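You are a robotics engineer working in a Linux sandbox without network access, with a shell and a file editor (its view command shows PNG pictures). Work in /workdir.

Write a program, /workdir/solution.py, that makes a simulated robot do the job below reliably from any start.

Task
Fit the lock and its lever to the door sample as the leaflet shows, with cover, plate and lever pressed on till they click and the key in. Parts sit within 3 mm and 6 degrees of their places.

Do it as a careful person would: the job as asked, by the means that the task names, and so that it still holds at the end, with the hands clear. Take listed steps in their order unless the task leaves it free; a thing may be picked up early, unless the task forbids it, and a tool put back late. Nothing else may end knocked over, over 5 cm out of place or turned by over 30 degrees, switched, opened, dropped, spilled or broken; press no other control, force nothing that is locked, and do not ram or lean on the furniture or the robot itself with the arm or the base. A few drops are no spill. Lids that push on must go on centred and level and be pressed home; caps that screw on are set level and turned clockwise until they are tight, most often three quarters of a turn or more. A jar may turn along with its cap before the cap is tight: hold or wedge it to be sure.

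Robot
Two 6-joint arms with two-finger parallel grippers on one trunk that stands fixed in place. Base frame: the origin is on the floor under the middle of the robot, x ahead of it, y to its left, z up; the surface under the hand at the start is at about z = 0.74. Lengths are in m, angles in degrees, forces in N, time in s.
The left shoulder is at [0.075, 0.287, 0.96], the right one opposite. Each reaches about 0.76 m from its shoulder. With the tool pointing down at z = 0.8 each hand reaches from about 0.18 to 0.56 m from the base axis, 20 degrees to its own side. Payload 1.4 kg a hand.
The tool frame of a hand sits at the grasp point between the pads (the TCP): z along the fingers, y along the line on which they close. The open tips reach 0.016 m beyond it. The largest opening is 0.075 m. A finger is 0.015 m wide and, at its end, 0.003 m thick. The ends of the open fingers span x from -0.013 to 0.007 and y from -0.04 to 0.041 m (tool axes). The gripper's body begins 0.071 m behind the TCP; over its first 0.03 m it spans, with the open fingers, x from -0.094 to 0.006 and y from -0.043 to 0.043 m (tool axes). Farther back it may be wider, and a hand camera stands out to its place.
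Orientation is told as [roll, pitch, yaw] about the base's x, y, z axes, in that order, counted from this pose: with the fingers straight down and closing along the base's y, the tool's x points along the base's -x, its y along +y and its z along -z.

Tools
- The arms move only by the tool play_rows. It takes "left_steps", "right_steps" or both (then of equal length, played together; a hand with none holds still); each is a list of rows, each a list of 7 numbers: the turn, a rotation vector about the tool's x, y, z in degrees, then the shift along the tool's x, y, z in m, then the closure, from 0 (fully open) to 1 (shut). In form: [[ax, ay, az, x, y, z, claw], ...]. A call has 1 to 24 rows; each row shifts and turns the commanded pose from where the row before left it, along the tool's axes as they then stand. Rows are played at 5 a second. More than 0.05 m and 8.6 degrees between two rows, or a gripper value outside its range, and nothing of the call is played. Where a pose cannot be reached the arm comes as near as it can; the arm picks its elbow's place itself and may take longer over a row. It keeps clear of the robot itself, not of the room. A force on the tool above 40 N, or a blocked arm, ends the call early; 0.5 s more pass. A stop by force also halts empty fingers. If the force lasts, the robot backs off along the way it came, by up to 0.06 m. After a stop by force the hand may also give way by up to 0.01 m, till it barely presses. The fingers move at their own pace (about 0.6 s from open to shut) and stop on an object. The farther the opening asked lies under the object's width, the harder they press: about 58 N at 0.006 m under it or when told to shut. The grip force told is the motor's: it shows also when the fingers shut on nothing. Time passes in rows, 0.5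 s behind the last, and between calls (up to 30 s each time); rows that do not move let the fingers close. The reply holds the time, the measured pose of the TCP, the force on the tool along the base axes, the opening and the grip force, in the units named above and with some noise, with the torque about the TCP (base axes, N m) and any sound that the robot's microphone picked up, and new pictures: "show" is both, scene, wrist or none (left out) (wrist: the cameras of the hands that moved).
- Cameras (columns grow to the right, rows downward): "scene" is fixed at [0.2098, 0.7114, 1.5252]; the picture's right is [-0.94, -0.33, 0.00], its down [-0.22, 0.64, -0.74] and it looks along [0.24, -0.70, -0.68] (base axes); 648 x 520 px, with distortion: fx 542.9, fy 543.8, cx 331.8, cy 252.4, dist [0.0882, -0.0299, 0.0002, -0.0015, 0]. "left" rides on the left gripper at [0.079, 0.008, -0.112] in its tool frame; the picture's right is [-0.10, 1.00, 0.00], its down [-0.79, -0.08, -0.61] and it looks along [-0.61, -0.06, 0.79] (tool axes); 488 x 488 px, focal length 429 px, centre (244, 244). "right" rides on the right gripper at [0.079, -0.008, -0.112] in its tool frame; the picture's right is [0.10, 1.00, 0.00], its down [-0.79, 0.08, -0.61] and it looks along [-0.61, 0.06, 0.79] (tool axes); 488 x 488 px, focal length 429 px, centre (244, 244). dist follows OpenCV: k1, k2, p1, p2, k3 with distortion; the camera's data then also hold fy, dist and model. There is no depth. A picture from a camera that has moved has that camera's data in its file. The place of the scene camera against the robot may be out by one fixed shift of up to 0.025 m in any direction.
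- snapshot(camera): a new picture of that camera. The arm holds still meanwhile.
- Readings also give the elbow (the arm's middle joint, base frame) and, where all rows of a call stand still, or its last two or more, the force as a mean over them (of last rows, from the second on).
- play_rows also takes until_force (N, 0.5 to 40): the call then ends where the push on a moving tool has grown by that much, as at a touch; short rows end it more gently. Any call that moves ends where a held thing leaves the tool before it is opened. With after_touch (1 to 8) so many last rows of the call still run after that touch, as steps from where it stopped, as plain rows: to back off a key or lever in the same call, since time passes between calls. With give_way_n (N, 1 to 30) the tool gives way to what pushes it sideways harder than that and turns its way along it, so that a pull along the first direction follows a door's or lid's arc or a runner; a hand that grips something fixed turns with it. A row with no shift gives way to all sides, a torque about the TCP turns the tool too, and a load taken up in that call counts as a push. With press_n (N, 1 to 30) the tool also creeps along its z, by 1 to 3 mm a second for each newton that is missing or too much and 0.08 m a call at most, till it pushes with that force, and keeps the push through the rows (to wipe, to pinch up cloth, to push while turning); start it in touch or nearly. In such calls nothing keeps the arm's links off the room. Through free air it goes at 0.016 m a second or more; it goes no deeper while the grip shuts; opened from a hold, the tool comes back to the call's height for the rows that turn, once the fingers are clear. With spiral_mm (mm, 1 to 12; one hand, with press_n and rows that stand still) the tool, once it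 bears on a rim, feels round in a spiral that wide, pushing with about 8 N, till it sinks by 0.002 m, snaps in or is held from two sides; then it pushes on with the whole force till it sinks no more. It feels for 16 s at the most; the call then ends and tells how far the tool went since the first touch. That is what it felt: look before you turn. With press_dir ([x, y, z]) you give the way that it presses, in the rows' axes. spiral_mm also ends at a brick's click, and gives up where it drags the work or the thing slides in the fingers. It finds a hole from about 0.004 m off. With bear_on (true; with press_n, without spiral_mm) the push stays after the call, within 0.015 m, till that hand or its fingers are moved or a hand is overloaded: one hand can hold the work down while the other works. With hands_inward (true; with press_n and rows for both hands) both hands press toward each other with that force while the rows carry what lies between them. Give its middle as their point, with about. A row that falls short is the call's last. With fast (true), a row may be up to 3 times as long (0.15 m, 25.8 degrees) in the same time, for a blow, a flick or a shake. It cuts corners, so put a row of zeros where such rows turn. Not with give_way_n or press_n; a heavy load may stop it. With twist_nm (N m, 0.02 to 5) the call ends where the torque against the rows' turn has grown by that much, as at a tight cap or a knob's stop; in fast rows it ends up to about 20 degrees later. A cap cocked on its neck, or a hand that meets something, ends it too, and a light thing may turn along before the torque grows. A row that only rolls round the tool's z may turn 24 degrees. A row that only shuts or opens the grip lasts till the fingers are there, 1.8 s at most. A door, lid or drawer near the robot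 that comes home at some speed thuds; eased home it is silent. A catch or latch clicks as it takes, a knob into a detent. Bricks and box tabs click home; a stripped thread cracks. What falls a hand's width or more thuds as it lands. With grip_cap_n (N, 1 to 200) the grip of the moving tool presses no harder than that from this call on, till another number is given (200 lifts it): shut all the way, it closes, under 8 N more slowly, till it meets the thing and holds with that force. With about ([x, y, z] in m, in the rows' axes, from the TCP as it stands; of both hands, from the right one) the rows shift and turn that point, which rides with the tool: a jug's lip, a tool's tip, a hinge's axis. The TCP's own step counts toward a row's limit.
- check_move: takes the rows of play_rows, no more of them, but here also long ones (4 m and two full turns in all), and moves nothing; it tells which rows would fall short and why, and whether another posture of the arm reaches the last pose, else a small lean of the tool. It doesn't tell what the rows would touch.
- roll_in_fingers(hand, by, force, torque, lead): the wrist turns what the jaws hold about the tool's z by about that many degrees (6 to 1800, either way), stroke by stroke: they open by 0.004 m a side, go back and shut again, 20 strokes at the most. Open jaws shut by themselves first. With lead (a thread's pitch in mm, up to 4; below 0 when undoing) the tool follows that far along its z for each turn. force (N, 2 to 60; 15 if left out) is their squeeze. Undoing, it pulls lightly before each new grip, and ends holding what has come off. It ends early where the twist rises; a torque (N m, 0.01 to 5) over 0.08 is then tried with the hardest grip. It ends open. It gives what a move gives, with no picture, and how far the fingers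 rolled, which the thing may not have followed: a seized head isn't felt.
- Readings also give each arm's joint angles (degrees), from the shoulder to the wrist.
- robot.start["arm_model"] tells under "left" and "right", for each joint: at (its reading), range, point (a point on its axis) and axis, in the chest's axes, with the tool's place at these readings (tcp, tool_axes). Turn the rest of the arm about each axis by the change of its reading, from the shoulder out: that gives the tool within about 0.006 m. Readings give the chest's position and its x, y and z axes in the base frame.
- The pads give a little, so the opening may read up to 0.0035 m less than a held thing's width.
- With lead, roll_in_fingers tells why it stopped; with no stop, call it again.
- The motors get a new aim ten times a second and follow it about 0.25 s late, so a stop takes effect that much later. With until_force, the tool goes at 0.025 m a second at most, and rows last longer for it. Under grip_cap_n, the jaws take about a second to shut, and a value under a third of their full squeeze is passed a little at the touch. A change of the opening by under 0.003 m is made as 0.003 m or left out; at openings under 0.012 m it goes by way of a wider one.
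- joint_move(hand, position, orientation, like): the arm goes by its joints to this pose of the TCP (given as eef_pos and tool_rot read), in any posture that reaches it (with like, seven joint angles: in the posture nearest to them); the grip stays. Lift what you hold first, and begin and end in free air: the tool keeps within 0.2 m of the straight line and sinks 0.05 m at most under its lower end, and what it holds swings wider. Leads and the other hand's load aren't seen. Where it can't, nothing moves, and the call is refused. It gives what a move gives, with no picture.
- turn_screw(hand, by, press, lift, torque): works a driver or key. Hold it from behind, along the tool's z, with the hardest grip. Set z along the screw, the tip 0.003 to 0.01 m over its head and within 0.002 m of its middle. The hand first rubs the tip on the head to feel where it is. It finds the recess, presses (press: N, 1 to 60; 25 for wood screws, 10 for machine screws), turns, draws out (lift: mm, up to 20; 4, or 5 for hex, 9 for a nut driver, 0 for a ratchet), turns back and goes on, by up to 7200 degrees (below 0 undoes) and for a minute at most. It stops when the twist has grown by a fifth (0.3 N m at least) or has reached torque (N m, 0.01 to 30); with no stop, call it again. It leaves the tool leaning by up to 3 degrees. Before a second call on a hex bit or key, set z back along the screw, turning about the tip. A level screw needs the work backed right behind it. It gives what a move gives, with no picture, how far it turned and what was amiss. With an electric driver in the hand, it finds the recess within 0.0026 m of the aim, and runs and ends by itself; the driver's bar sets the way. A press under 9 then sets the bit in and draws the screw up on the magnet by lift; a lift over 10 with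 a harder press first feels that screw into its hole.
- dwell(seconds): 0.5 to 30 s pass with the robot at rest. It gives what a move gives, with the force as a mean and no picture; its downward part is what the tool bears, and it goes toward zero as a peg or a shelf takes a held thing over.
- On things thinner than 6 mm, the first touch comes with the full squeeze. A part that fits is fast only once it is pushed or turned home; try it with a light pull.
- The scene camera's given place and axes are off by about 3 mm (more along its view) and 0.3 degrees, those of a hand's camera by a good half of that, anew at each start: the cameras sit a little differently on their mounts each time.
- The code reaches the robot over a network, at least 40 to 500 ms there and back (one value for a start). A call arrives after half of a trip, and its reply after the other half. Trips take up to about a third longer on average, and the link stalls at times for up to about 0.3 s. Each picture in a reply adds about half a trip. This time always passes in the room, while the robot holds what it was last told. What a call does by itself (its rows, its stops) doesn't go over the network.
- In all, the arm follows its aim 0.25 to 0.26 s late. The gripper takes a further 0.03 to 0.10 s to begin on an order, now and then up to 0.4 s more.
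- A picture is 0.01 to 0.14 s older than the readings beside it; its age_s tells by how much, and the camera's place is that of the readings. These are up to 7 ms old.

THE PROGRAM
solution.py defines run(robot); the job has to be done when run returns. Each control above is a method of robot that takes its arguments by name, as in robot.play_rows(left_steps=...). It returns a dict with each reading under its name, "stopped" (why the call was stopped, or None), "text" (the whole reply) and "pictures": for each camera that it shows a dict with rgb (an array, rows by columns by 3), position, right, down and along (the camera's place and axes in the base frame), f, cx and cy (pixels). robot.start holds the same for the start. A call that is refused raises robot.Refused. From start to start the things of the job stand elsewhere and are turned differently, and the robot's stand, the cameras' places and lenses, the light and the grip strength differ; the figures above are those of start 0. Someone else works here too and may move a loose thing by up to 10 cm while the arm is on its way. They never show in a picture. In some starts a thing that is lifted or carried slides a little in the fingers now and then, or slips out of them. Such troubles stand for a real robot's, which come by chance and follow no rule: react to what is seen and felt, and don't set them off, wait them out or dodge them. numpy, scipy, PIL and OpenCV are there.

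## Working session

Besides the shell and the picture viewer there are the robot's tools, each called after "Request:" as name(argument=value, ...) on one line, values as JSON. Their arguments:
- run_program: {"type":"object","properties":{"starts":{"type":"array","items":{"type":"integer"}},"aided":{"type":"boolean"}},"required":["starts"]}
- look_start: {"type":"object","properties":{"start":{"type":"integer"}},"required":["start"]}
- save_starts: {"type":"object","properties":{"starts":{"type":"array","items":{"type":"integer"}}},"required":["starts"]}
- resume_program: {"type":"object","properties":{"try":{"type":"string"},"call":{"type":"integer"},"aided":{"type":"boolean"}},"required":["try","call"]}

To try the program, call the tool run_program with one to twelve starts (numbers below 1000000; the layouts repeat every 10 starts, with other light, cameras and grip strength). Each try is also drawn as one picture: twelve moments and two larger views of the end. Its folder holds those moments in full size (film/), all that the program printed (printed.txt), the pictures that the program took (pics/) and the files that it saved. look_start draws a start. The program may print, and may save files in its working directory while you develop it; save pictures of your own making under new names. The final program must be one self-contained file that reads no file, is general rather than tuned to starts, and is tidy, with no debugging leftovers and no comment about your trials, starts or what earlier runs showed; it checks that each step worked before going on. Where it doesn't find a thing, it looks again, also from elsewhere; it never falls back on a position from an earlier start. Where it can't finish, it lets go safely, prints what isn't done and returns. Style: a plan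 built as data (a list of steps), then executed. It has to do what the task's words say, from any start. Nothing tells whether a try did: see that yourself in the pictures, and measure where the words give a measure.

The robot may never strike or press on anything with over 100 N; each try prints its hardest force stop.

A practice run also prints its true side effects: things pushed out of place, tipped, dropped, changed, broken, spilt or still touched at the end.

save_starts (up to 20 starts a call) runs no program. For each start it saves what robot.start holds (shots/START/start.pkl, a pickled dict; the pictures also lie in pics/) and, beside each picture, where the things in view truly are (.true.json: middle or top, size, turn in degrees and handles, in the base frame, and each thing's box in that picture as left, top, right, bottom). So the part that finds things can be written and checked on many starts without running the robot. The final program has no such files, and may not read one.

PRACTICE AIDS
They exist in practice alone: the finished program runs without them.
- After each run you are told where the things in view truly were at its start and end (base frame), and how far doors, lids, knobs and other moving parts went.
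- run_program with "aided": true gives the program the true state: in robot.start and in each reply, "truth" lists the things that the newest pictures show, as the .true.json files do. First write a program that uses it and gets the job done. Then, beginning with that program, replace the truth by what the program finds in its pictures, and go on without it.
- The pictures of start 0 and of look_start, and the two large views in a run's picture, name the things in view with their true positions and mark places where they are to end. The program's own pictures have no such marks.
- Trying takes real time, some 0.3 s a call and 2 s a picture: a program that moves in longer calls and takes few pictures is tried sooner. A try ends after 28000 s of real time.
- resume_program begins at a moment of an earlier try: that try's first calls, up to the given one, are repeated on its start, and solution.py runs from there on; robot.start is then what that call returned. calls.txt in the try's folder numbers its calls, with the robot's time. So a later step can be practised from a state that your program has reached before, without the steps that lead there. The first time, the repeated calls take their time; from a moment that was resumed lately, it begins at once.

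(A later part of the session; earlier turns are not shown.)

```bash
cd /workdir && cat src/a_geom.py src/b_shape.py src/c_models.py
```

```text
from copy import copy
from functools import lru_cache

import numpy as np
import cv2
from scipy.optimize import least_squares
from scipy.spatial import ConvexHull
from scipy.spatial.transform import Rotation

MM = 0.001
X, Y, Z = np.eye(3)


# ---------------------------------------------------------------- poses

def unit(v):
    v = np.asarray(v, float)
    return v / np.linalg.norm(v, axis=-1, keepdims=True)


def rot(vector):
    """The rotation matrix of a rotation vector in radians."""
    return cv2.Rodrigues(np.asarray(vector, float))[0]


def turn(axis, degrees):
    return rot(np.asarray(axis, float) * np.radians(degrees))


def rotvec(matrix):
    return Rotation.from_matrix(matrix[:3, :3]).as_rotvec()


def pose(place=(0, 0, 0), axes=None):
    result = np.eye(4)
    result[:3, 3] = place
    if axes is not None:
        result[:3, :3] = axes
    return result


def flat(x, y, z, yaw):
    return pose((x, y, z), turn(Z, yaw))


def inv(a):
    return pose(-a[:3, :3].T @ a[:3, 3], a[:3, :3].T)


def carry(a, points):
    return np.asarray(points, float) @ a[:3, :3].T + a[:3, 3]


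def nudge(six):
    """The pose of a small shift (first three) and turn (last three)."""
    return pose(six[:3], rot(six[3:6]))


def six_of(a):
    return np.r_[a[:3, 3], rotvec(a)]


def yaw_of(a):
    return np.degrees(np.arctan2(a[1, 0] - a[0, 1], a[0, 0] + a[1, 1]))


def tilt_of(a):
    return np.degrees(np.arccos(np.clip(a[2, 2], -1, 1)))


def wrap(degrees, period=360.0):
    return (degrees + period / 2) % period - period / 2


def shifted(a, by):
    return pose(a[:3, 3] + by, a[:3, :3])


def about(point, axes):
    """The pose that turns round a point given in millimetres."""
    return pose((np.eye(3) - axes) @ point * MM, axes)


def apart(a, b):
    """The distance and the angle in degrees between two poses."""
    return np.linalg.norm(a[:3, 3] - b[:3, 3]), np.degrees(np.linalg.norm(rotvec(inv(a) @ b)))


# ---------------------------------------------------------------- shapes

class Shape:
    """A rigid thing as sampled edges, round tubes and convex solids. It is built in millimetres.

    An edge sample holds its place, its direction, the normals of the two faces that meet there,
    a shade (1 where the inner side of a hole's rim is to be the darker one) and its rounding.
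    """

    def __init__(self):
        self.edges = np.zeros((0, 14))
        self.rounding = 0.0
        self.tubes = np.zeros((0, 7))
        self.solids = []
        self.cloud = np.zeros((0, 3))

    def samples(self, places, directions, first, second, shade=0):
        count = len(places)
        columns = [np.broadcast_to(v, (count, 3)) for v in (np.asarray(places) * MM, directions, first, second)]
        self.edges = np.vstack([self.edges, np.hstack(columns + [np.tile((shade, self.rounding * MM), (count, 1))])])

    def line(self, a, b, first, second=None, step=3.0, shade=0):
        a, b = np.array(a, float), np.array(b, float)
        count = max(2, int(np.linalg.norm(b - a) / step + 0.37))
        share = (np.arange(count) + 0.75) / (count + 0.5)
        self.samples(a + share[:, None] * (b - a), unit(b - a), first, first if second is None else second, shade)

    def arc(self, centre, radius, face, wall=False, span=(0, 360), step=2.0, shade=0):
        """A circle in a face that looks along x or z."""
        count = max(10, int(np.radians(span[1] - span[0]) * radius / step + 0.37))
        angles = np.radians(span[0] + (np.arange(count)[:, None] + 0.5) / count * (span[1] - span[0]))
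        out = np.cos(angles) * np.cross(Y, np.abs(face)) + np.sin(angles) * Y
        self.samples(centre + radius * out, np.cross(face, out), face, out if wall else face, shade)

    def rim(self, points, face, step=3.0, shade=0, closed=True):
        """The rim of a hole or mark in a face, counter-clockwise as seen from outside."""
        for a, b in list(zip(points, points[1:] + points[:1]))[:None if closed else -1]:
            self.line(a, b, face, step=step, shade=shade)

    def keyhole(self, centre, radius, half_width, length, shade=1, step=1.5):
        """The rim of a cylinder's profile: a round end at the centre and a blade toward -y."""
        half = np.arcsin(half_width / radius)
        root = -radius * np.cos(half)
        self.arc(centre, radius, Z, span=(np.degrees(half) - 90, 270 - np.degrees(half)), step=step, shade=shade)
        outline = [(-half_width, root, 0), (-half_width, -length, 0), (half_width, -length, 0), (half_width, root, 0)]
        self.rim([np.add(centre, p) for p in outline], Z, step, shade, closed=False)

    def solid(self, points):
        points = np.array(points, float) * MM
        hull = ConvexHull(points)
        self.solids.append(hull.equations[np.unique(hull.equations.round(6), axis=0, return_index=True)[1]])
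        ends = points[hull.simplices], points[np.roll(hull.simplices, 1, axis=1)]
        cloud = np.linspace(*ends, 2 + int(np.ptp(points, axis=0).max() / 0.005)).reshape(-1, 3)
        cells = np.unique(np.round(cloud / 0.006).astype(int) @ (1, 1000, 1000000), return_index=True)[1]
        self.cloud = np.vstack([self.cloud, points, cloud[cells]])
        self.low, self.high = self.cloud.min(0), self.cloud.max(0)
        self.middle, self.radius = (self.low + self.high) / 2, np.linalg.norm(self.high - self.low) / 2

    def block(self, low, high):
        self.solid([(x, y, z) for x in (low[0], high[0]) for y in (low[1], high[1]) for z in (low[2], high[2])])

    def box(self, low, high, step=3.0, without=()):
        """A box with its edges, but for those that border on the faces named, as '-z'."""
        ends = np.array([low, high], float)
        for k in range(3):
            i, j = (k + 1) % 3, (k + 2) % 3
            for u in (0, 1):
                for v in (0, 1):
                    if "-+"[u] + "xyz"[i] in without or "-+"[v] + "xyz"[j] in without:
                        continue
                    a, b = ends.copy()
                    a[i] = b[i] = ends[u, i]
                    a[j] = b[j] = ends[v, j]
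                    self.line(a, b, np.eye(3)[i] * (2 * u - 1), np.eye(3)[j] * (2 * v - 1), step)
        self.block(low, high)

    def rod(self, a, b, radius, step=2.0, outline=True):
        a, b = np.array(a, float), np.array(b, float)
        axis = unit(b - a)
        u = unit(np.cross(axis, Y if abs(axis[1]) < 0.9 else X))
        angles = np.arange(20)[:, None] * np.pi / 10
        ring = radius * (np.cos(angles) * u + np.sin(angles) * np.cross(axis, u))
        self.solid(np.vstack([a + ring, b + ring]))
        if outline:
            count = max(2, int(np.linalg.norm(b - a) / step + 0.37))
            share = (np.arange(count)[:, None] + 0.75) / (count + 0.5)
            self.tube(a + share * (b - a), np.tile(axis, (count, 1)), radius)

    def tube(self, middles, axes, radius):
        self.tubes = np.vstack([self.tubes, np.c_[middles * MM, axes, np.full(len(middles), radius * MM)]])

    def disc(self, radius, height, rounding=0.0, step=2.5):
        """A disc that hangs below the origin, with a rounded upper edge."""
        self.rounding = rounding
        self.arc((0, 0, 0), radius, Z, wall=True, step=step)
        self.rounding = 0.0
        self.arc((0, 0, -height), radius, -Z, wall=True, step=step)
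        self.rod((0, 0, -height), (0, 0, -rounding), radius)

    def unshaded(self):
        """A copy whose holes may look light or dark."""
        other = copy(self)
        other.edges = self.edges * (np.arange(14) != 12)
        return other

    def seen_from(self, eye):
        """Places, directions and shades of the edges and outlines that face the eye."""
        places, directions, first, second = self.edges[:, :12].reshape(-1, 4, 3).transpose(1, 0, 2)
        sight = unit(eye - places)
        a, b = (sight * first).sum(1)[:, None], (sight * second).sum(1)[:, None]
        normals = np.where(a * b < 0, np.abs(b) * first + np.abs(a) * second, first + 0.35 * second)
        sharp = (first * second).sum(1, keepdims=True) > 0.5
        places = places + np.where(sharp, 0, self.edges[:, 13:] * (unit(normals) - first - second))
        parts = [np.c_[places, directions, self.edges[:, 12]][np.maximum(a, b)[:, 0] > 0.03]]
        middles, axes, radii = np.split(self.tubes, (3, 6), axis=1)
        across = np.cross(np.cross(axes, eye - middles), axes)
        ratio = np.minimum(radii / np.linalg.norm(across, axis=1, keepdims=True), 1)
        for side in (-1, 1):
            out = ratio * unit(across) + side * np.sqrt(1 - ratio ** 2) * np.cross(axes, unit(across))
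            parts.append(np.c_[middles + radii * out, axes, 0 * radii][ratio[:, 0] < 0.9])
        return np.vstack(parts)

    def hides(self, points, eye, grow=-0.15 * MM):
        """Which of the points lie behind or in this shape, as seen from the eye."""
        hidden = np.zeros(len(points), bool)
        for planes in self.solids:
            at_point = points @ planes[:, :3].T + planes[:, 3] - grow
            at_eye = planes[:, :3] @ eye + planes[:, 3] - grow
            with np.errstate(divide="ignore", invalid="ignore"):
                share = at_point / (at_point - at_eye)
            enters = np.where((at_point > 0) & (at_eye <= 0), share, 0).max(1)
            leaves = np.where((at_point <= 0) & (at_eye > 0), share, 1).min(1)
            hidden |= ~((at_point > 0) & (at_eye > 0)).any(1) & (enters < leaves)
        return hidden

    def distance(self, points, limit):
        """How far the nearest of the points is from this shape, or the limit if that is less."""
        near = points[((points > self.low - limit) & (points < self.high + limit)).all(1)]
        if not len(near):
            return limit
        return min(limit, *((near @ planes[:, :3].T + planes[:, 3]).max(1).min() for planes in self.solids))


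def gap(first, first_place, second, second_place, limit=0.03):
    """The room between two shapes, up to a limit; below 0 where they overlap."""
    between = inv(first_place) @ second_place
    if np.linalg.norm(carry(between, second.middle) - first.middle) > first.radius + second.radius + limit:
        return limit
    room = first.distance(carry(between, second.cloud), limit)
    return min(room, second.distance(carry(inv(between), first.cloud), limit))


# ---------------------------------------------------------------- the things of the job
# All share the axes of the door sample: x into the door from its edge, y from the keyhole
# toward the spindle, z up.

def door_shape():
    """Origin: the middle of the spindle hole in the upper face."""
    s = Shape()
    s.rounding = 0.8
    s.box((-55.05, -170, -39.8), (95, 110, -0.1), step=6)
    s.arc((0, 0, 0), 7.55, Z, shade=1, step=1.5)
    for x in (-19, 19):
        s.arc((x, 0, 0), 3.4, Z, shade=1, step=1.5)
    s.keyhole((0, -72, 0), 8.9, 5.5, 25.05)
    s.rim([(-55, 88.3, -30.3), (-55, -148.2, -30.3), (-55, -148.2, -9.6), (-55, 88.3, -9.6)], -X, 6)
    return s


def stand_shape():
    """The blocks and the base plate under the door sample, in the door's frame."""
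    s = Shape()
    s.block((-60, -192, -66), (99, 133, -58))
    s.block((-55, -169, -58), (94, 110, -40))
    return s


def rest_shape():
    """The lock's rest, in the frame of the lock that lies on it."""
    s = Shape()
    s.block((-47, -120, -31), (25, 60, -7.3))
    return s


def mortise_shape():
    """The mouth of the empty mortise, in the door's frame."""
    s = Shape()
    s.rim([(-51.8, 53, -12.4), (-51.8, 53, -27.5), (-51.8, -113, -27.5), (-51.8, -113, -12.4)],
          -X, 4, shade=1, closed=False)
    return s


def door_with_mortise():
    s = door_shape()
    s.edges = np.vstack([s.edges, mortise_shape().edges])
    s.solids.pop()
    s.block((-51.8, -169.7, -39.5), (94.7, 109.7, -0.2))
    s.block((-55, -169.7, -9.6), (-51.8, 109.7, -0.2))
    s.block((-55, -169.7, -39.5), (-51.8, 109.7, -30.3))
    return s


def lock_shape():
    """Origin: the middle of the square hole, halfway through the case."""
    s = Shape()
    s.box((-55, -147.5, -9.8), (-52, 87.5, 9.8), step=5)
    s.box((-52, -112.3, -7), (24.7, 52.3, 7), step=4, without=("-x",))
    s.keyhole((0, -72, 7), 8.9, 5.4, 24.9)
    s.arc((0, 0, 7), 10.6, Z)
    s.rim([(-4.2, -4.2, 7), (4.2, -4.2, 7), (4.2, 4.2, 7), (-4.2, 4.2, 7)], Z, 2, shade=1)
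    s.rim([(-55.2, -59, -4.5), (-55.2, -94, -4.5), (-55.2, -94, 4.5), (-55.2, -59, 4.5)], -X, 2.5)
    s.block((-66, 9, -6), (-55, 38, 6))
    for y in (73.7, -133.7):
        s.arc((-55.1, y, 0), 2.8, -X, shade=1)
    return s


def holder_shape():
    """Origin: the middle of the upper face."""
    s = Shape()
    s.box((-70, -100, -29.5), (69.5, 99.7, 0), step=5)
    s.keyhole((-40, 25, 0), 9.1, 5.6, 25.2)
    return s


def cylinder_shape():
    """Origin: the mouth of the keyway."""
    s = Shape()
    outline = [(-5, -6.9), (-5, -21.5), (-2, -24.5), (2, -24.5), (5, -21.5), (5, -6.9)]
    sides = list(zip(outline, outline[1:]))
    normals = [unit((b[1] - a[1], a[0] - b[0], 0)) for a, b in sides]
    for z, face in ((0, Z), (-65.4, -Z)):
        s.arc((0, 0, z), 8.5, face, wall=True, span=(-54, 234), step=1.5)
        for (a, b), normal in zip(sides, normals):
            s.line((*a, z), (*b, z), face, normal, 1.5)
    for corner, first, second in zip(outline, normals[:1] + normals, normals + normals[-1:]):
        s.line((*corner, -65.4), (*corner, 0), first, second, 4)
    s.rod((0, 0, -65.4), (0, 0, 0), 8.5, step=3)
    s.solid([(*corner, z) for corner in outline for z in (0, -65.4)])
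    s.rim([(-2.1, -5.3, 0), (2.1, -5.3, 0), (2.1, 5.3, 0), (-2.1, 5.3, 0)], Z, 1.5)
    cam = [(-6.9, -28.8), (-16, -28.8), (-16, -37.6), (-6.9, -37.6)]
    for side in (-1, 1):
        s.rim([(5.05 * side, y, z) for y, z in cam[::side]], side * X, 1.5, shade=1)
    return s


def spindle_shape():
    """Origin: the middle of the upper end."""
    s = Shape()
    s.box((-4, -4, -90.3), (4, 4, -1.7), step=2.5, without=("-z", "+z"))
    for end, shoulder, face in ((0, -1.7, Z), (-92, -90.3, -Z)):
        for k in range(4):
            out, along = turn(Z, 90 * k)[:, :2].T
            s.line(4 * (out - along) + shoulder * Z, 4 * (out + along) + shoulder * Z, out, unit(out + face), 1.5)
            s.line(2.6 * (out - along) + end * Z, 2.6 * (out + along) + end * Z, face, unit(out + face), 1.5)
    return s


def rose_shape():
    """Origin: the middle of the upper face."""
    s = Shape()
    s.disc(24.9, 7.8)
    s.arc((0, 0, 0), 6.2, Z, step=1.5)
    for x in (-19, 19):
        s.rod((x, 0, -17), (x, 0, -7.8), 3, step=1.2)
    return s


def cover_shape():
    """Origin: the middle of the upper face."""
    s = Shape()
    s.disc(27, 8.9, 1.0)
    s.arc((0, 0, 0), 6.3, Z, shade=1, step=1.3)
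    return s


def plate_shape():
    """Origin: the middle of the upper face."""
    s = Shape()
    s.disc(27, 8.9, 1.0)
    s.keyhole((0, 8.1, 0), 9, 5.5, 25.2)
    return s


def lever_shape():
    """Origin: the mouth of the socket."""
    s = Shape()
    s.arc((0, 0, 0), 9.5, -Z, wall=True, step=1.0)
    s.rod((0, 0, 0), (0, 0, 40.4), 9.5)
    angles = np.radians(np.arange(0, 360, 9))[:, None]
    out = np.cos(angles) * X + np.sin(angles) * Y
    s.samples(9.5 * out + 30.3 * Z, np.cross(Z, out), out, out)
    angles = np.radians(np.arange(7.5, 90, 15))[:, None]
    s.tube((10, 0, 40.4) + 10 * (np.sin(angles) * Z - np.cos(angles) * X), np.cos(angles) * Z + np.sin(angles) * X, 9.5)
    s.solid([(x, y, z) for y in (-7, 7) for x, z in ((-5, 40), (5, 40), (10, 45), (10, 55), (0, 49))])
    s.rod((10, 0, 50.4), (122.2, 0, 50.4), 9.5, step=4)
    s.arc((122.2, 0, 50.4), 9.5, X, wall=True, step=1.0)
    return s


def key_shape():
    """Origin: the middle of the head's upper edge."""
    s = Shape()
    s.box((-2.6, -12.3, -22.5), (2.6, 12.3, -0.2), step=1.5)
    s.box((-1.2, -4.5, -54), (1.2, 4.5, -27), step=2, without=("-z", "+z"))
    return s


def finger_shape(opening, tips=True):
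    """The fingers and the gripper's body in the tool frame, with edges near the tips."""
    s = Shape()
    for side in (-1, 1):
        def at(x, out, z):
            return x, side * (opening / MM / 2 + out), z
        s.line(at(7.05, 3.05, 13.2), at(7.05, 6.7, -7.3), X, step=1.5)
        s.line(at(7.3, 7.75, -13.3), at(7.3, 15.7, -32.3), X, step=1.5)
        s.line(at(6, 0.6, 16.1), at(6, 2.0, 16.1), X, step=0.5)
        s.line(at(3, 0, 14.45), at(-2, 0, 14.45), -side * Y, step=1.2)
        s.line(at(-9, 0, 10.2), at(-36.2, 1.2, -21.3), -side * Y, step=3)
        waist = [at(-26, 0, -10), at(7, 0, -10), at(-26, 3, -10), at(7, 7.3, -10)]
        if tips:
            s.solid(waist + [at(7, 0, 16), at(-5, 0, 15), at(7, 2.6, 16), at(-5, 2.6, 15)])
        s.solid(waist + [at(7, 22, -47), at(7, 24, -66), at(7, 0, -66), at(-76, 0, -66), at(-76, 24, -66)])
        s.solid([at(x, out, z) for out in (0, 24) for x, z in ((-55, -48), (-94, -60), (-94, -72), (-55, -72))])
    s.block((-94, -43, -101), (9, 43, -64))
    return s


@lru_cache(maxsize=64)
def hand_shape(opening, tips=True):
    """The gripper with its camera and wrist, in the tool frame."""
    s = finger_shape(opening, tips)
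    s.solid([(x, y, z) for y in (-22, 22) for x, z in ((89, -102), (67, -119), (84, -141), (106, -124))])
    s.rod((-12, 0, -138), (80, 0, -124), 14, outline=False)
    s.rod((-44, 0, -200), (-44, 0, -101), 33, outline=False)
    return s


@lru_cache(maxsize=64)
def forearm_shape():
    """Origin: the wrist's pitch joint; z runs toward the elbow."""
    s = Shape()
    s.rod((0, 0, -35), (0, 0, 250), 40, outline=False)
    return s


@lru_cache(maxsize=1)
def platform_shape():
    """The robot's own platform and post in the base frame, with the margin that the robot keeps."""
    s = Shape()
    s.solid([(x, y, z) for y in (-480, 480) for x, z in ((60, 843), (166, 843), (166, 878), (152, 893), (60, 893))])
    s.block((-80, -50, 900), (20, 50, 1400))
    return s
```

```bash
cd /workdir && cat src/d_vision.py src/e_belief.py src/f_eyes.py
```

```text
# ---------------------------------------------------------------- pictures

class Picture:
    """A hand camera's picture with its edge strengths and the shapes that block part of it."""

    def __init__(self, data):
        self.rgb = data["rgb"]
        self.focal = data["f"]
        self.centre = np.array([data["cx"], data["cy"]]) - 0.5
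        self.size = np.array(self.rgb.shape[1::-1])
        self.blockers = []
        self.smooth = cv2.GaussianBlur(self.rgb.astype(np.float32), (0, 0), 0.7)
        self.level = cv2.GaussianBlur(self.smooth.mean(2), (0, 0), 4) + 25
        dx, dy = (cv2.Sobel(self.smooth, -1, *k, scale=1 / 8) / self.level[..., None] for k in ((1, 0), (0, 1)))
        self.slopes = dx, dy
        self.faint = max(0.012, 1.6 * np.median(np.sqrt((dx * dx + dy * dy).sum(2))[:170]))
        self.fields = {}
        red, green, blue = np.log(cv2.GaussianBlur(self.smooth, (0, 0), 1) + 8).transpose(2, 0, 1)
        warmth, yellow = red - blue, 1.5 * green - 0.5 * red - blue
        brass = (yellow > np.clip(np.median(yellow[:170]), 0.1, 0.22) + 0.15) & (self.level > 55)
        self.paints = {"grey": (warmth < np.clip(np.median(warmth[:170]), 0.27, 0.48) - 0.12) & (self.level > 70),
                       "brass": cv2.dilate(brass.astype(np.uint8), np.ones((5, 5), np.uint8)) > 0,
                       "any": np.ones(warmth.shape, bool)}

    def at(self, values, pixels):
        """The values under these pixels, with 0 outside the picture."""
        whole = np.clip(pixels + 0.5, 0, self.size - 1).astype(np.int32)
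        return values[whole[..., 1], whole[..., 0]] * (np.abs(whole - pixels).max(-1) < 1)

    def pixels(self, points):
        return self.centre + self.focal * points[..., :2] / np.maximum(points[..., 2:], 0.01)

    def field(self, blur):
        """Per pixel: the edges' doubled direction and the way in which it gets brighter, both bounded."""
        if blur not in self.fields:
            dx, dy = self.slopes
            power = (dx * dx + dy * dy).sum(2) + (2 * self.faint) ** 2
            rise = 1 / np.sqrt(3 * (power + (4 * self.faint) ** 2))
            planes = [(dx * dx - dy * dy).sum(2) / power, 2 * (dx * dy).sum(2) / power,
                      dx.sum(2) * rise, dy.sum(2) * rise]
            self.fields[blur] = cv2.GaussianBlur(np.dstack(planes).astype(np.float32), (0, 0), blur)
        return self.fields[blur]

    def unblocked(self, points, blockers=()):
        """Which points, given in the camera's frame, are in the picture and not behind something."""
        pixels = self.pixels(points)
        free = (points[:, 2] > 0.03) & (pixels > 3).all(1) & (pixels < self.size - 4).all(1)
        for shape, place, grow in [*self.blockers, *blockers]:
            back = inv(place)
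            free[free] = ~shape.hides(carry(back, points[free]), back[:3, 3], grow)
        return free

    def project(self, shape, place, blockers=(), clip=True):
        """Points, pixels, edge normals and shades of a shape that stands at `place` in the camera's frame."""
        eye = inv(place)[:3, 3]
        edges = shape.seen_from(eye)
        total = ~shape.hides(edges[:, :3], eye)
        edges = edges[total]
        if clip:
            edges = edges[self.unblocked(carry(place, edges[:, :3]), blockers)]
        pixels = self.pixels(carry(place, edges[:, :3]))
        along = unit(self.pixels(carry(place, edges[:, :3] + 1e-4 * edges[:, 3:6])) - pixels + 1e-12)
        return edges[:, :3], pixels, np.c_[along[:, 1], -along[:, 0]], edges[:, 6]

    def crossings(self, pixels, normals, shades, reach, most=5):
        """Offsets and strengths of the strongest edges that lie across each normal, within reach."""
        steps = np.arange(-reach - 1, reach + 1.01, 0.5)
        along = np.c_[-normals[:, 1], normals[:, 0]]
        profile = 0
        for k in (-1.5, 0, 1.5):
            grid = ((pixels + k * along)[:, None] + steps[None, :, None] * normals[:, None]).astype(np.float32)
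            profile = profile + cv2.remap(self.smooth, grid, None, cv2.INTER_CUBIC, borderMode=cv2.BORDER_REPLICATE)
        level = self.level[pixels[:, 1].astype(int), pixels[:, 0].astype(int)]
        slope = (profile[:, 2:] - profile[:, :-2]) / (3 * level[:, None, None])
        size = np.linalg.norm(slope, axis=2)
        before, here, after = size[:, :-2], size[:, 1:-1], size[:, 2:]
        peak = (here > after) & (here >= before) & ~((shades[:, None] > 0) & (slope[:, 1:-1].sum(2) > 0))
        offsets = steps[2:-2] + 0.25 * (before - after) / np.minimum(before - 2 * here + after, -1e-9)
        order = np.argsort(-here * peak, axis=1)[:, :most]
        here, peak, offsets = (np.take_along_axis(v, order, 1) for v in (here, peak, offsets))
        strength = peak * here ** 2 / (here ** 2 + (1.5 * self.faint) ** 2) * (0.75 + 0.25 * here / (here + 0.1))
        return np.where(peak, offsets, 0), strength


class Fit:
    """Where a shape stands in a camera's frame, how well its edges agree, and what they tell."""

    def __init__(self, place, matches=(), shades=(), information=np.zeros((6, 6)), pull=np.zeros(6), depth_error=0 * Z):
        self.place, self.count = place, len(matches)
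        self.quality = np.mean(matches) if self.count else 0.0
        holes = np.compress(shades, matches)
        self.holes = holes.mean() if len(holes) >= 10 else None
        noise = spread(0.12, 0.06) + np.pad(np.outer(depth_error, depth_error), (0, 3))
        temper = np.linalg.inv(np.eye(6) + information @ noise)
        self.information, self.pull = temper @ information, temper @ pull

    def good(self, quality=0.42, count=30):
        return self.quality >= quality and self.count >= count

    def __repr__(self):
        return "%.2f/%d" % (self.quality, self.count) + ("" if self.holes is None else "/%.2f" % self.holes)


def pixel_slopes(picture, place, points, normals):
    """How far each edge point moves along its normal as the shape shifts and turns in its own frame."""
    seen = carry(place, points)
    pull = picture.focal / seen[:, 2:] * np.c_[normals, -(normals * seen[:, :2]).sum(1) / seen[:, 2]]
    pull = pull @ place[:3, :3]
    return np.c_[pull, np.cross(points, pull)]


def refine(picture, shape, start, expected, stiffness, blockers=(), reach=6.0):
    """Draws a shape onto the picture's edges, first loosely, then tightly, held by a prior pose."""
    place = start
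    for reach, widths in ((reach, np.geomspace(reach / 2, 1.0, 6)), (3.0, (1.0, 0.8, 0.6, 0.5, 0.5))):
        points, pixels, normals, shades = picture.project(shape, place, blockers)
        if len(points) < 8:
            return Fit(place)
        offsets, strength = picture.crossings(pixels, normals, shades, reach)
        for width in widths:
            misses = offsets - ((picture.pixels(carry(place, points)) - pixels) * normals).sum(1)[:, None]
            likely = strength * np.exp(-0.5 * (misses / width) ** 2)
            share = likely / (likely.sum(1, keepdims=True) + 0.12)
            slopes = pixel_slopes(picture, place, points, normals)
            scale = 1 / (2.0 * width) ** 2
            information = scale * (slopes.T * share.sum(1)) @ slopes
            pull = scale * slopes.T @ (share * misses).sum(1) - stiffness @ six_of(inv(expected) @ place)
            place = place @ nudge(np.linalg.solve(information + stiffness, pull))
    matches = (strength * np.exp(-0.5 * (misses / 0.7) ** 2)).max(1)
    depth_error = (points.mean(0) - inv(place)[:3, 3]) * 0.3 / np.linalg.norm(pixels.std(0))
    return Fit(place, matches, shades, information, stiffness @ six_of(inv(expected) @ place), depth_error)


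def spread(shift_mm, turn_degrees):
    """The covariance of a pose with these standard deviations along and about its axes."""
    return np.diag(np.r_[np.broadcast_to(shift_mm, 3) * MM, np.radians(np.broadcast_to(turn_degrees, 3))] ** 2)


def agreement(picture, blur, pixels, normals, shades, free):
    """The mean agreement of edge samples with the picture, for many placings at once."""
    columns, rows = (np.clip(pixels[..., k] + 0.5, 0, picture.size[k] - 1).astype(np.int32) for k in (0, 1))
    nx, ny = normals[..., 0], normals[..., 1]
    weights = np.stack([nx * nx - ny * ny, 2 * nx * ny, -1.5 * nx * shades, -1.5 * ny * shades], -1)
    values = np.einsum("...k,...k->...", picture.field(blur)[rows, columns], weights.astype(np.float32))
    visible = picture.at(free, pixels)
    return (values * visible).sum(-1) / np.maximum(visible.sum(-1), 0.7 * len(shades))


def fit_near(picture, shape, expected, covariance, blockers=(), tries=4):
    """The best fit of a shape near an expected pose. Starts are drawn from the pose's covariance."""
    stiffness = np.linalg.inv(covariance)
    points, pixels, normals, shades = picture.project(shape, expected, blockers)
    if len(points) < 8:
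        return Fit(expected)
    slopes = pixel_slopes(picture, expected, points, normals)
    reach = np.sqrt(np.mean(np.einsum("ij,jk,ik->i", slopes, covariance, slopes)))
    starts = [expected]
    if reach > 1.5:
        keep = slice(None, None, max(1, len(points) // 110))
        random = np.random.default_rng(0)
        root = np.linalg.cholesky(covariance)
        draws, free = np.zeros((1, 6)), np.ones(picture.size[::-1], bool)
        for size, blur in ((1.2, 3.0), (0.5, 2.0), (0.25, 1.2), (0.12, 1.2)):
            draws = np.repeat(draws, 900 // len(draws), 0)
            draws = draws + size * random.normal(size=draws.shape)
            moves = draws @ root.T
            moved = points[keep] @ Rotation.from_rotvec(moves[:, 3:]).as_matrix().transpose(0, 2, 1) + moves[:, None, :3]
            score = agreement(picture, blur, picture.pixels(carry(expected, moved)), normals[keep], shades[keep], free)
            draws = draws[np.argsort(0.001 * (draws ** 2).sum(1) - score)[:15]]
        starts += [expected @ nudge(root @ draw) for draw in draws[:tries - 1]]
    fits = [refine(picture, shape, start, expected, stiffness, blockers, np.clip(2 * reach, 3, 7) if k == 0 else 4.0)
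            for k, start in enumerate(starts)]

    def merit(fit):
        off = six_of(inv(expected) @ fit.place)
        return fit.quality * min(1, fit.count / (0.8 * len(points))) - 0.002 * off @ stiffness @ off
    return max(fits, key=merit)


def sweep(picture, camera, kind, area, most=4):
    """Likely poses on the table of a kind of thing, anywhere in the area (x0, x1, y0, y1)."""
    rows, columns = np.mgrid[0:picture.size[1]:4, 0:picture.size[0]:4] + 2.0
    rays = np.c_[(np.c_[columns.ravel(), rows.ravel()] - picture.centre) / picture.focal, np.ones(rows.size)]
    free = picture.unblocked(0.2 * rays).reshape(rows.shape).repeat(4, 0).repeat(4, 1)
    back = inv(camera)
    tile = 20 * kind.step
    grid = np.stack(np.meshgrid(*[(np.arange(20) - 9.5) * kind.step] * 2, [0.0]), -1).reshape(-1, 3)
    found = []
    for x in np.arange(area[0] + tile / 2, area[1] + tile / 2, tile):
        for y in np.arange(area[2] + tile / 2, area[3] + tile / 2, tile):
            probes = carry(back, grid[:, None] + carry(kind.resting, kind.probes) + (x, y, 0))
            fitting = picture.at(picture.paints[kind.paint] & free, picture.pixels(probes)).mean(1) >= 0.7
            if not fitting.any():
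                continue
            offsets = grid[fitting]
            blur = float(np.clip(np.round(kind.step * picture.focal / probes[..., 2].mean() * 1.2) / 2, 1, 4))
            for yaw in kind.yaws:
                place = flat(x, y, 0, yaw) @ kind.resting
                points, _, normals, shades = picture.project(kind.shape, back @ place, clip=False)
                keep = slice(None, None, max(1, len(points) // 70))
                seen = carry(back @ place, points[keep])[None] + (offsets @ back[:3, :3].T)[:, None]
                score = agreement(picture, blur, picture.pixels(seen), normals[keep], shades[keep], free)
                found.append((score.max() * np.sqrt(blur), shifted(place, offsets[score.argmax()])))
    found.sort(key=lambda entry: -entry[0])
    best = []
    for _, place in found[:60]:
        if len(best) < most and all(np.dot(apart(place, other), (100, 0.05)) > 1.2 for other in best):
            best.append(place)
    return best


# ---------------------------------------------------------------- arms and beliefs

HANDS = ("left", "right")
TABLE = 0.74
STIFFNESS = np.array([80, 80, 80, 10, 10, 10.0])
FLEX = 1 / 12


def read_pose(reply, hand):
    axes = Rotation.from_euler("xyz", reply[hand + "_tool_rot"], degrees=True).as_matrix()
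    return pose(reply[hand + "_eef_pos"], axes @ np.diag([-1.0, 1, -1]))


def camera_pose(data):
    return pose(data["position"], Rotation.from_matrix(np.c_[data["right"], data["down"], data["along"]]).as_matrix())


class Chain:
    """An arm's geometry: a swivel, three parallel joints, and two wrist joints whose axes meet."""

    def __init__(self, start, hand):
        model, moving = start["arm_model"][hand], [0, 1, 3, 4, 5, 6]
        at, points, axes = (np.array(model[key], float)[moving] for key in ("at", "point", "axis"))
        self.limits = np.array(model["range"], float)[moving]
        self.limits[0] = np.sort(-axes[0, 2] * self.limits[0])
        self.base = start["chest position"] + np.r_[points[0, :2], points[1, 2]]
        self.shoulder = np.linalg.norm(points[1, :2] - points[0, :2])
        wrist = points[4] + axes[4] * ((points[5] - points[4]) @ axes[4])
        self.lengths = np.linalg.norm(np.diff([*points[1:4], wrist], axis=0), axis=1)
        forearm = (points[3] - points[2]) @ turn(Z, axes[0, 2] * at[0])
        self.bend = np.degrees(np.arctan2(forearm[0], forearm[2])) - at[1] - at[2]
        self.tip = np.array(model["tool_axes"]) @ (model["tcp"] - wrist)

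    def links(self, q):
        """The tool's pose, and for each joint a point on its axis and that axis."""
        swivel = turn(Z, -q[0])
        angles = np.radians(np.cumsum(q[1:4]) + (0, self.bend, 0))
        steps = self.lengths[:, None] * (np.sin(angles)[:, None] * swivel[:, 0] + np.cos(angles)[:, None] * Z)
        points = self.base + np.cumsum([0 * Z, self.shoulder * swivel[:, 0], *steps, 0 * Z], axis=0)
        pitched = swivel @ rot(Y * angles[2])
        axes = pitched @ turn(X, 90 - q[4]) @ turn(Z, -q[5])
        lines = np.array([-Z, *[swivel[:, 1]] * 3, -pitched[:, 0], -axes[:, 2]])
        return pose(points[5] + axes @ self.tip, axes), points, lines

    def tool(self, q):
        return self.links(q)[0]

    def own_weight(self, q):
        """The torques that the arm's own weight puts on its joints."""
        tool, points, lines = self.links(q)
        middles = [*(points[1:4] + points[2:5]) / 2, carry(tool, (-0.03, 0, -0.1))]
        return sum(np.cross(lines, middle - points) @ -Z * weight * (np.arange(6) < joints)
                   for middle, weight, joints in zip(middles, (9.8, 8.8, 4.9, 8.8), (2, 3, 4, 6)))

    def slopes(self, q):
        """How the tool shifts and turns in its own frame per radian of each joint."""
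        tool, points, lines = self.links(q)
        return np.c_[np.cross(lines, tool[:3, 3] - points) @ tool[:3, :3], lines @ tool[:3, :3]].T

    def joints(self, tool):
        """The joint angles for a tool pose. Out of reach, the elbow's angle lies below its range."""
        wrist = tool[:3, 3] - tool[:3, :3] @ self.tip - self.base
        swivel = -np.degrees(np.arctan2(wrist[1], wrist[0]))
        axes = turn(Z, swivel) @ tool[:3, :3]
        pitch = np.arctan2(axes[0, 2], axes[2, 2]) % (2 * np.pi)
        out = np.hypot(*wrist[:2]) - self.shoulder - self.lengths[2] * np.sin(pitch)
        up = wrist[2] - self.lengths[2] * np.cos(pitch)
        upper, lower = self.lengths[:2]
        cosine = (out ** 2 + up ** 2 - upper ** 2 - lower ** 2) / (2 * upper * lower)
        elbow = np.arccos(np.clip(cosine, -1, 1)) - 10 * max(cosine - 1, 0) - (cosine > 1)
        lift = np.arctan2(out, up) - np.arctan2(lower * np.sin(elbow), upper + lower * np.cos(elbow))
        side, roll = np.arcsin(np.clip(-axes[1, 2], -1, 1)), np.arctan2(axes[1, 0], axes[1, 1])
        q = np.degrees([0, lift, elbow, pitch - lift - elbow, -side, -roll])
        return q + (swivel, 0, -self.bend, self.bend, 90, 0)

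    def margin(self, q):
        """Degrees left to the nearest joint limit; a nearly straight elbow counts as one."""
        return min((q - self.limits[:, 0]).min(), (self.limits[:, 1] - q).min(), (q[2] + self.bend - 22) / 2)


def adjoint(a):
    """Carries a small shift and turn from the frame `a` to the frame that it is given in."""
    result = np.kron(np.eye(2), a[:3, :3])
    result[:3, 3:] = np.cross(a[:3, 3], a[:3, :3].T).T
    return result


class Belief:
    """A Kalman filter over the arms' errors and a tree of poses: cameras and things hang on parents.

    Each arm has a lasting error per joint and a passing one, which fades as the arm moves. Beyond
    what the motors read, the links have backlash and flex by a share of what the motors give.
    """

    LASTING = np.radians([1.0, 1.5, 1.5, 2.5, 2.5, 2.5])
    PASSING = np.radians([0.07, 0.07, 0.08, 0.13, 0.13, 0.13])
    BACKLASH = np.array([0.12, 0.02, 0, 0, 0.05, 0.02])

    def __init__(self, start):
        self.chains = {hand: Chain(start, hand) for hand in HANDS}
        self.q, self.errors, self.mounts, self.parent, self.local, self.slot = {}, {}, {}, {}, {}, {}
        self.cov = np.zeros((0, 0))
        self.give = {hand: np.zeros(6) for hand in HANDS}
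        for hand in HANDS:
            self.q[hand] = self.chains[hand].joints(read_pose(start, hand))
            self.errors[hand] = np.zeros(12)
            self.extend(hand, np.diag(np.r_[self.LASTING, self.PASSING] ** 2))
            self.mounts[hand] = inv(read_pose(start, hand)) @ camera_pose(start["pictures"][hand])
            self.put(hand + " camera", hand, self.mounts[hand], spread((1.6, 1.6, 3), 0.2))

    def extend(self, name, cov):
        self.slot[name] = slice(len(self.cov), len(self.cov) + len(cov))
        self.cov = np.pad(self.cov, (0, len(cov)))
        self.cov[self.slot[name], self.slot[name]] = cov

    def put(self, name, parent, local, cov):
        """Forgets what was known of a thing and sets it anew."""
        if name not in self.slot:
            self.extend(name, cov)
        rows = self.slot[name]
        self.cov[rows], self.cov[:, rows] = 0, 0
        self.cov[rows, rows] = cov
        self.parent[name], self.local[name] = parent, local

    def loosen(self, name, cov):
        self.cov[self.slot[name], self.slot[name]] += cov

    def hang(self, name, parent):
        """Gives a thing another parent where it stands."""
        self.local[name], slopes = self.between(parent, name)
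        change = np.eye(len(self.cov))
        change[self.slot[name]] = slopes
        self.cov = change @ self.cov @ change.T
        self.parent[name] = parent

    def moved(self, hand, read, trail=0.0):
        """Takes in a new reading of the tool's pose; `trail` tells from which side the joints came."""
        q, before = self.chains[hand].joints(read), self.q[hand]
        q = np.clip(np.where(np.abs(q - before) > 1, q - trail, before), q - self.BACKLASH, q + self.BACKLASH)
        way = np.abs(q - before).max()
        keep = np.exp(-(way / 25) ** 0.7) if way > 0.1 else 1.0
        scale = np.ones(len(self.cov))
        scale[self.slot[hand]][6:] = keep
        self.cov *= np.outer(scale, scale)
        self.loosen(hand, np.diag(np.r_[self.PASSING ** 2 * way / 400, self.PASSING ** 2 * (1 - keep ** 2)]))
        self.errors[hand][6:] *= keep
        self.q[hand] = q

    def offsets(self, hand, q):
        """True less read joint angles in degrees, for an unloaded arm at about these joints."""
        return np.degrees(self.errors[hand][:6] + self.errors[hand][6:] + FLEX * self.chains[hand].own_weight(q) / STIFFNESS)

    def joints(self, hand):
        return self.q[hand] + self.offsets(hand, self.q[hand]) - FLEX * self.give[hand]

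    def place(self, name):
        if name in HANDS:
            return self.chains[name].tool(self.joints(name))
        return np.eye(4) if name == "room" else self.place(self.parent[name]) @ self.local[name]

    def slopes(self, name):
        result = np.zeros((6, len(self.cov)))
        if name in HANDS:
            result[:, self.slot[name]] = np.tile(self.chains[name].slopes(self.joints(name)), 2)
        elif name != "room":
            result = adjoint(inv(self.local[name])) @ self.slopes(self.parent[name])
            result[:, self.slot[name]] += np.eye(6)
        return result

    def between(self, frame, name):
        """A thing's pose in another's frame, and its slopes with respect to the filter's state."""
        place = inv(self.place(frame)) @ self.place(name)
        return place, self.slopes(name) - adjoint(inv(place)) @ self.slopes(frame)

    def expect(self, frame, name):
        place, slopes = self.between(frame, name)
        return place, slopes @ self.cov @ slopes.T

    def learn(self, frame, name, place, information, pull=np.zeros(6)):
        """Takes in a measured pose of a thing in a frame; `pull` is the evidence's slope at that pose."""
        total = np.zeros(len(self.cov))
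        for _ in range(3):
            now, slopes = self.between(frame, name)
            gain = self.cov @ slopes.T @ np.linalg.inv(np.eye(6) + information @ slopes @ self.cov @ slopes.T)
            step = gain @ (pull + information @ (six_of(inv(now) @ place) + slopes @ total)) - total
            total += step
            for key, rows in self.slot.items():
                if key in HANDS:
                    self.errors[key] += step[rows]
                else:
                    self.local[key] = self.local[key] @ nudge(step[rows])
        self.cov -= gain @ information @ slopes @ self.cov
        self.cov = (self.cov + self.cov.T) / 2

    def surprise(self, frame, name, fit):
        """The squared number of standard deviations by which a fit departs from what was expected."""
        now, cov = self.expect(frame, name)
        pull = fit.pull + fit.information @ six_of(inv(now) @ fit.place)
        information = fit.information + np.linalg.inv(spread(300, 100))
        return pull @ np.linalg.solve(information + information @ cov @ information, pull)


# ---------------------------------------------------------------- finding and following things

class Kind:
    """A thing that rests on the table: its shape and height, and how it is looked for."""

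    def __init__(self, shape, height, yaws=(0,), step=0.002, paint="any", probes=((0, 0, 0),), least=(0.6, 90)):
        self.shape, self.resting, self.yaws, self.step = shape, pose(height * MM * Z), yaws, step
        self.paint, self.probes, self.least = paint, np.array(probes) * MM, least


def kinds():
    ring = [(21, 0, 0), (0, 21, 0), (-21, 0, 0), (0, -21, 0)]
    return {
        "door": Kind(door_with_mortise(), 65.5, range(-20, 21, 4), 0.004, least=(0.6, 250)),
        "holder": Kind(holder_shape(), 30, range(-48, 49, 4), 0.004, least=(0.62, 150)),
        "lock": Kind(lock_shape(), 31, range(-48, 49, 4), 0.004, "grey", [(-10, -35, 7)], (0.62, 220)),
        "cylinder": Kind(cylinder_shape(), 68, range(0, 360, 20), 0.002, "brass", [(0, 0, -5), (0, 0, -30)], (0.56, 100)),
        "plate": Kind(plate_shape(), 8.9, range(0, 360, 20), 0.002, "grey", ring, (0.7, 110)),
        "cover": Kind(cover_shape(), 8.9, (0,), 0.002, "grey", ring, (0.74, 90)),
    }


BENCH = (0.16, 0.78, -0.64, 0.64)


class Eyes:
    """Fits the things' shapes to the hand cameras' pictures and keeps the belief up to date."""

    def __init__(self, start):
        self.belief = Belief(start)
        self.kinds = kinds()
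        self.shapes = {}
        self.opening = {hand: start[hand + "_gripper_width"] for hand in HANDS}
        self.belief.put("table", "room", pose(TABLE * Z), spread((0, 0, 3), (0.3, 0.8, 0)))
        self.add("platform", platform_shape(), "room", np.eye(4), spread(0, 0))

    def open_picture(self, hand, data):
        picture = Picture(data)
        picture.hand, picture.camera = hand, hand + " camera"
        picture.read = camera_pose(data) @ inv(self.belief.mounts[hand])
        picture.blockers = [(finger_shape(self.opening[hand]), inv(self.belief.local[picture.camera]), 1.5 * MM)]
        self.belief.moved(hand, picture.read)
        return picture

    def blockers(self, picture, name):
        back = inv(self.belief.place(picture.camera))
        other = HANDS[picture.hand == "left"]
        found = [(shape, back @ self.belief.place(key), -0.6 * MM) for key, shape in self.shapes.items() if key != name]
        return found + [(hand_shape(round(self.opening[other] / 0.002) * 0.002), back @ self.belief.place(other), 2 * MM)]

    def see_fingers(self, picture):
        """Learns from the fingers' edges how the camera sits on its hand."""
        shape = finger_shape(self.opening[picture.hand])
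        shape.solids = []
        blockers, picture.blockers = picture.blockers, []
        expected, cov = self.belief.expect(picture.camera, picture.hand)
        fit = fit_near(picture, shape, expected, 2 * cov + spread(0.3, 0.05), tries=8)
        picture.blockers = blockers
        if fit.good(0.68):
            self.belief.learn(picture.camera, picture.hand, fit.place, fit.information, fit.pull)
        return fit

    def see(self, picture, name, doubts=(spread(0.5, 0.3),), quality=0.45, count=30):
        """Fits a thing near where it is believed to be, with growing doubts about that.

        Gives the fit, or None if the thing isn't seen there.
        """
        expected, cov = self.belief.expect(picture.camera, name)
        shape, blockers = self.shapes[name], self.blockers(picture, name)
        if len(picture.project(shape, expected, blockers)[0]) < 0.8 * count:
            return None
        fit = Fit(expected)
        for wider in doubts:
            other = fit_near(picture, shape, expected, 2 * cov + wider, blockers, 4 if wider is doubts[0] else 7)
            if other.count >= 0.7 * fit.count and other.quality > fit.quality + 0.06:
                fit, doubt = other, wider
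            if fit.good(0.68, count):
                break
        surprise = self.belief.surprise(picture.camera, name, fit)
        note(picture, name, fit, surprise)
        if not fit.good(quality, count):
            return None
        if surprise > 30 or doubt is not doubts[0]:
            self.belief.loosen(name, doubt)
        self.belief.learn(picture.camera, name, fit.place, fit.information, fit.pull)
        return fit

    def candidates(self, picture, name, area=BENCH):
        """Fits of a thing at the likeliest places on the table, best first."""
        kind = self.kinds[name]
        table, cov = self.belief.expect(picture.camera, "table")
        found = []
        for place in sweep(picture, inv(table), kind, area):
            spin = 0.5 * (kind.yaws[1] - kind.yaws[0]) if len(kind.yaws) > 1 else 0.1
            slopes = adjoint(inv(place))
            slopes[[0, 1, 5]] = 0
            doubt = slopes @ cov @ slopes.T + spread((kind.step / MM, kind.step / MM, 1), (0.3, 0.3, spin))
            doubt += np.linalg.norm(doubt[2, 2]) * np.diag([0.5, 0.5, 0, 0, 0, 0])
            found.append(fit_near(picture, kind.shape, table @ place, doubt, self.blockers(picture, name)))
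        found.sort(key=lambda fit: -fit.quality * min(1, fit.count / 80))
        if found and found[0].good(0.35):
            doubt = spread(1.5, (1, 1, spin / 2) if kind.step > 0.003 else (0.2, 0.2, spin / 2))
            again = fit_near(picture, kind.shape, found[0].place, doubt, self.blockers(picture, name), tries=6)
            if again.quality > found[0].quality + 0.02:
                found[0] = again
        return found

    def convincing(self, name, fit):
        holes = name == "cylinder" or (fit.holes or 0) > 0.66
        return fit.good(*self.kinds[name].least) and holes

    def add(self, name, shape, parent, local, cov):
        self.belief.put(name, parent, local, cov)
        self.shapes[name] = shape

    def settle(self, picture, name, fit):
        """Takes a fit as the first sight of a thing that rests on the table."""
        kind = self.kinds[name]
        place = self.belief.between("table", picture.camera)[0] @ fit.place
        resting = flat(*place[:2, 3], 0, yaw_of(place)) @ kind.resting
        self.add(name, kind.shape, "table", resting, spread((40, 40, 1.5 if name == "door" else 0.4), (0.1, 0.1, 5)))
        self.belief.learn(picture.camera, name, fit.place, fit.information, fit.pull)


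def note(*what):
    pass
```

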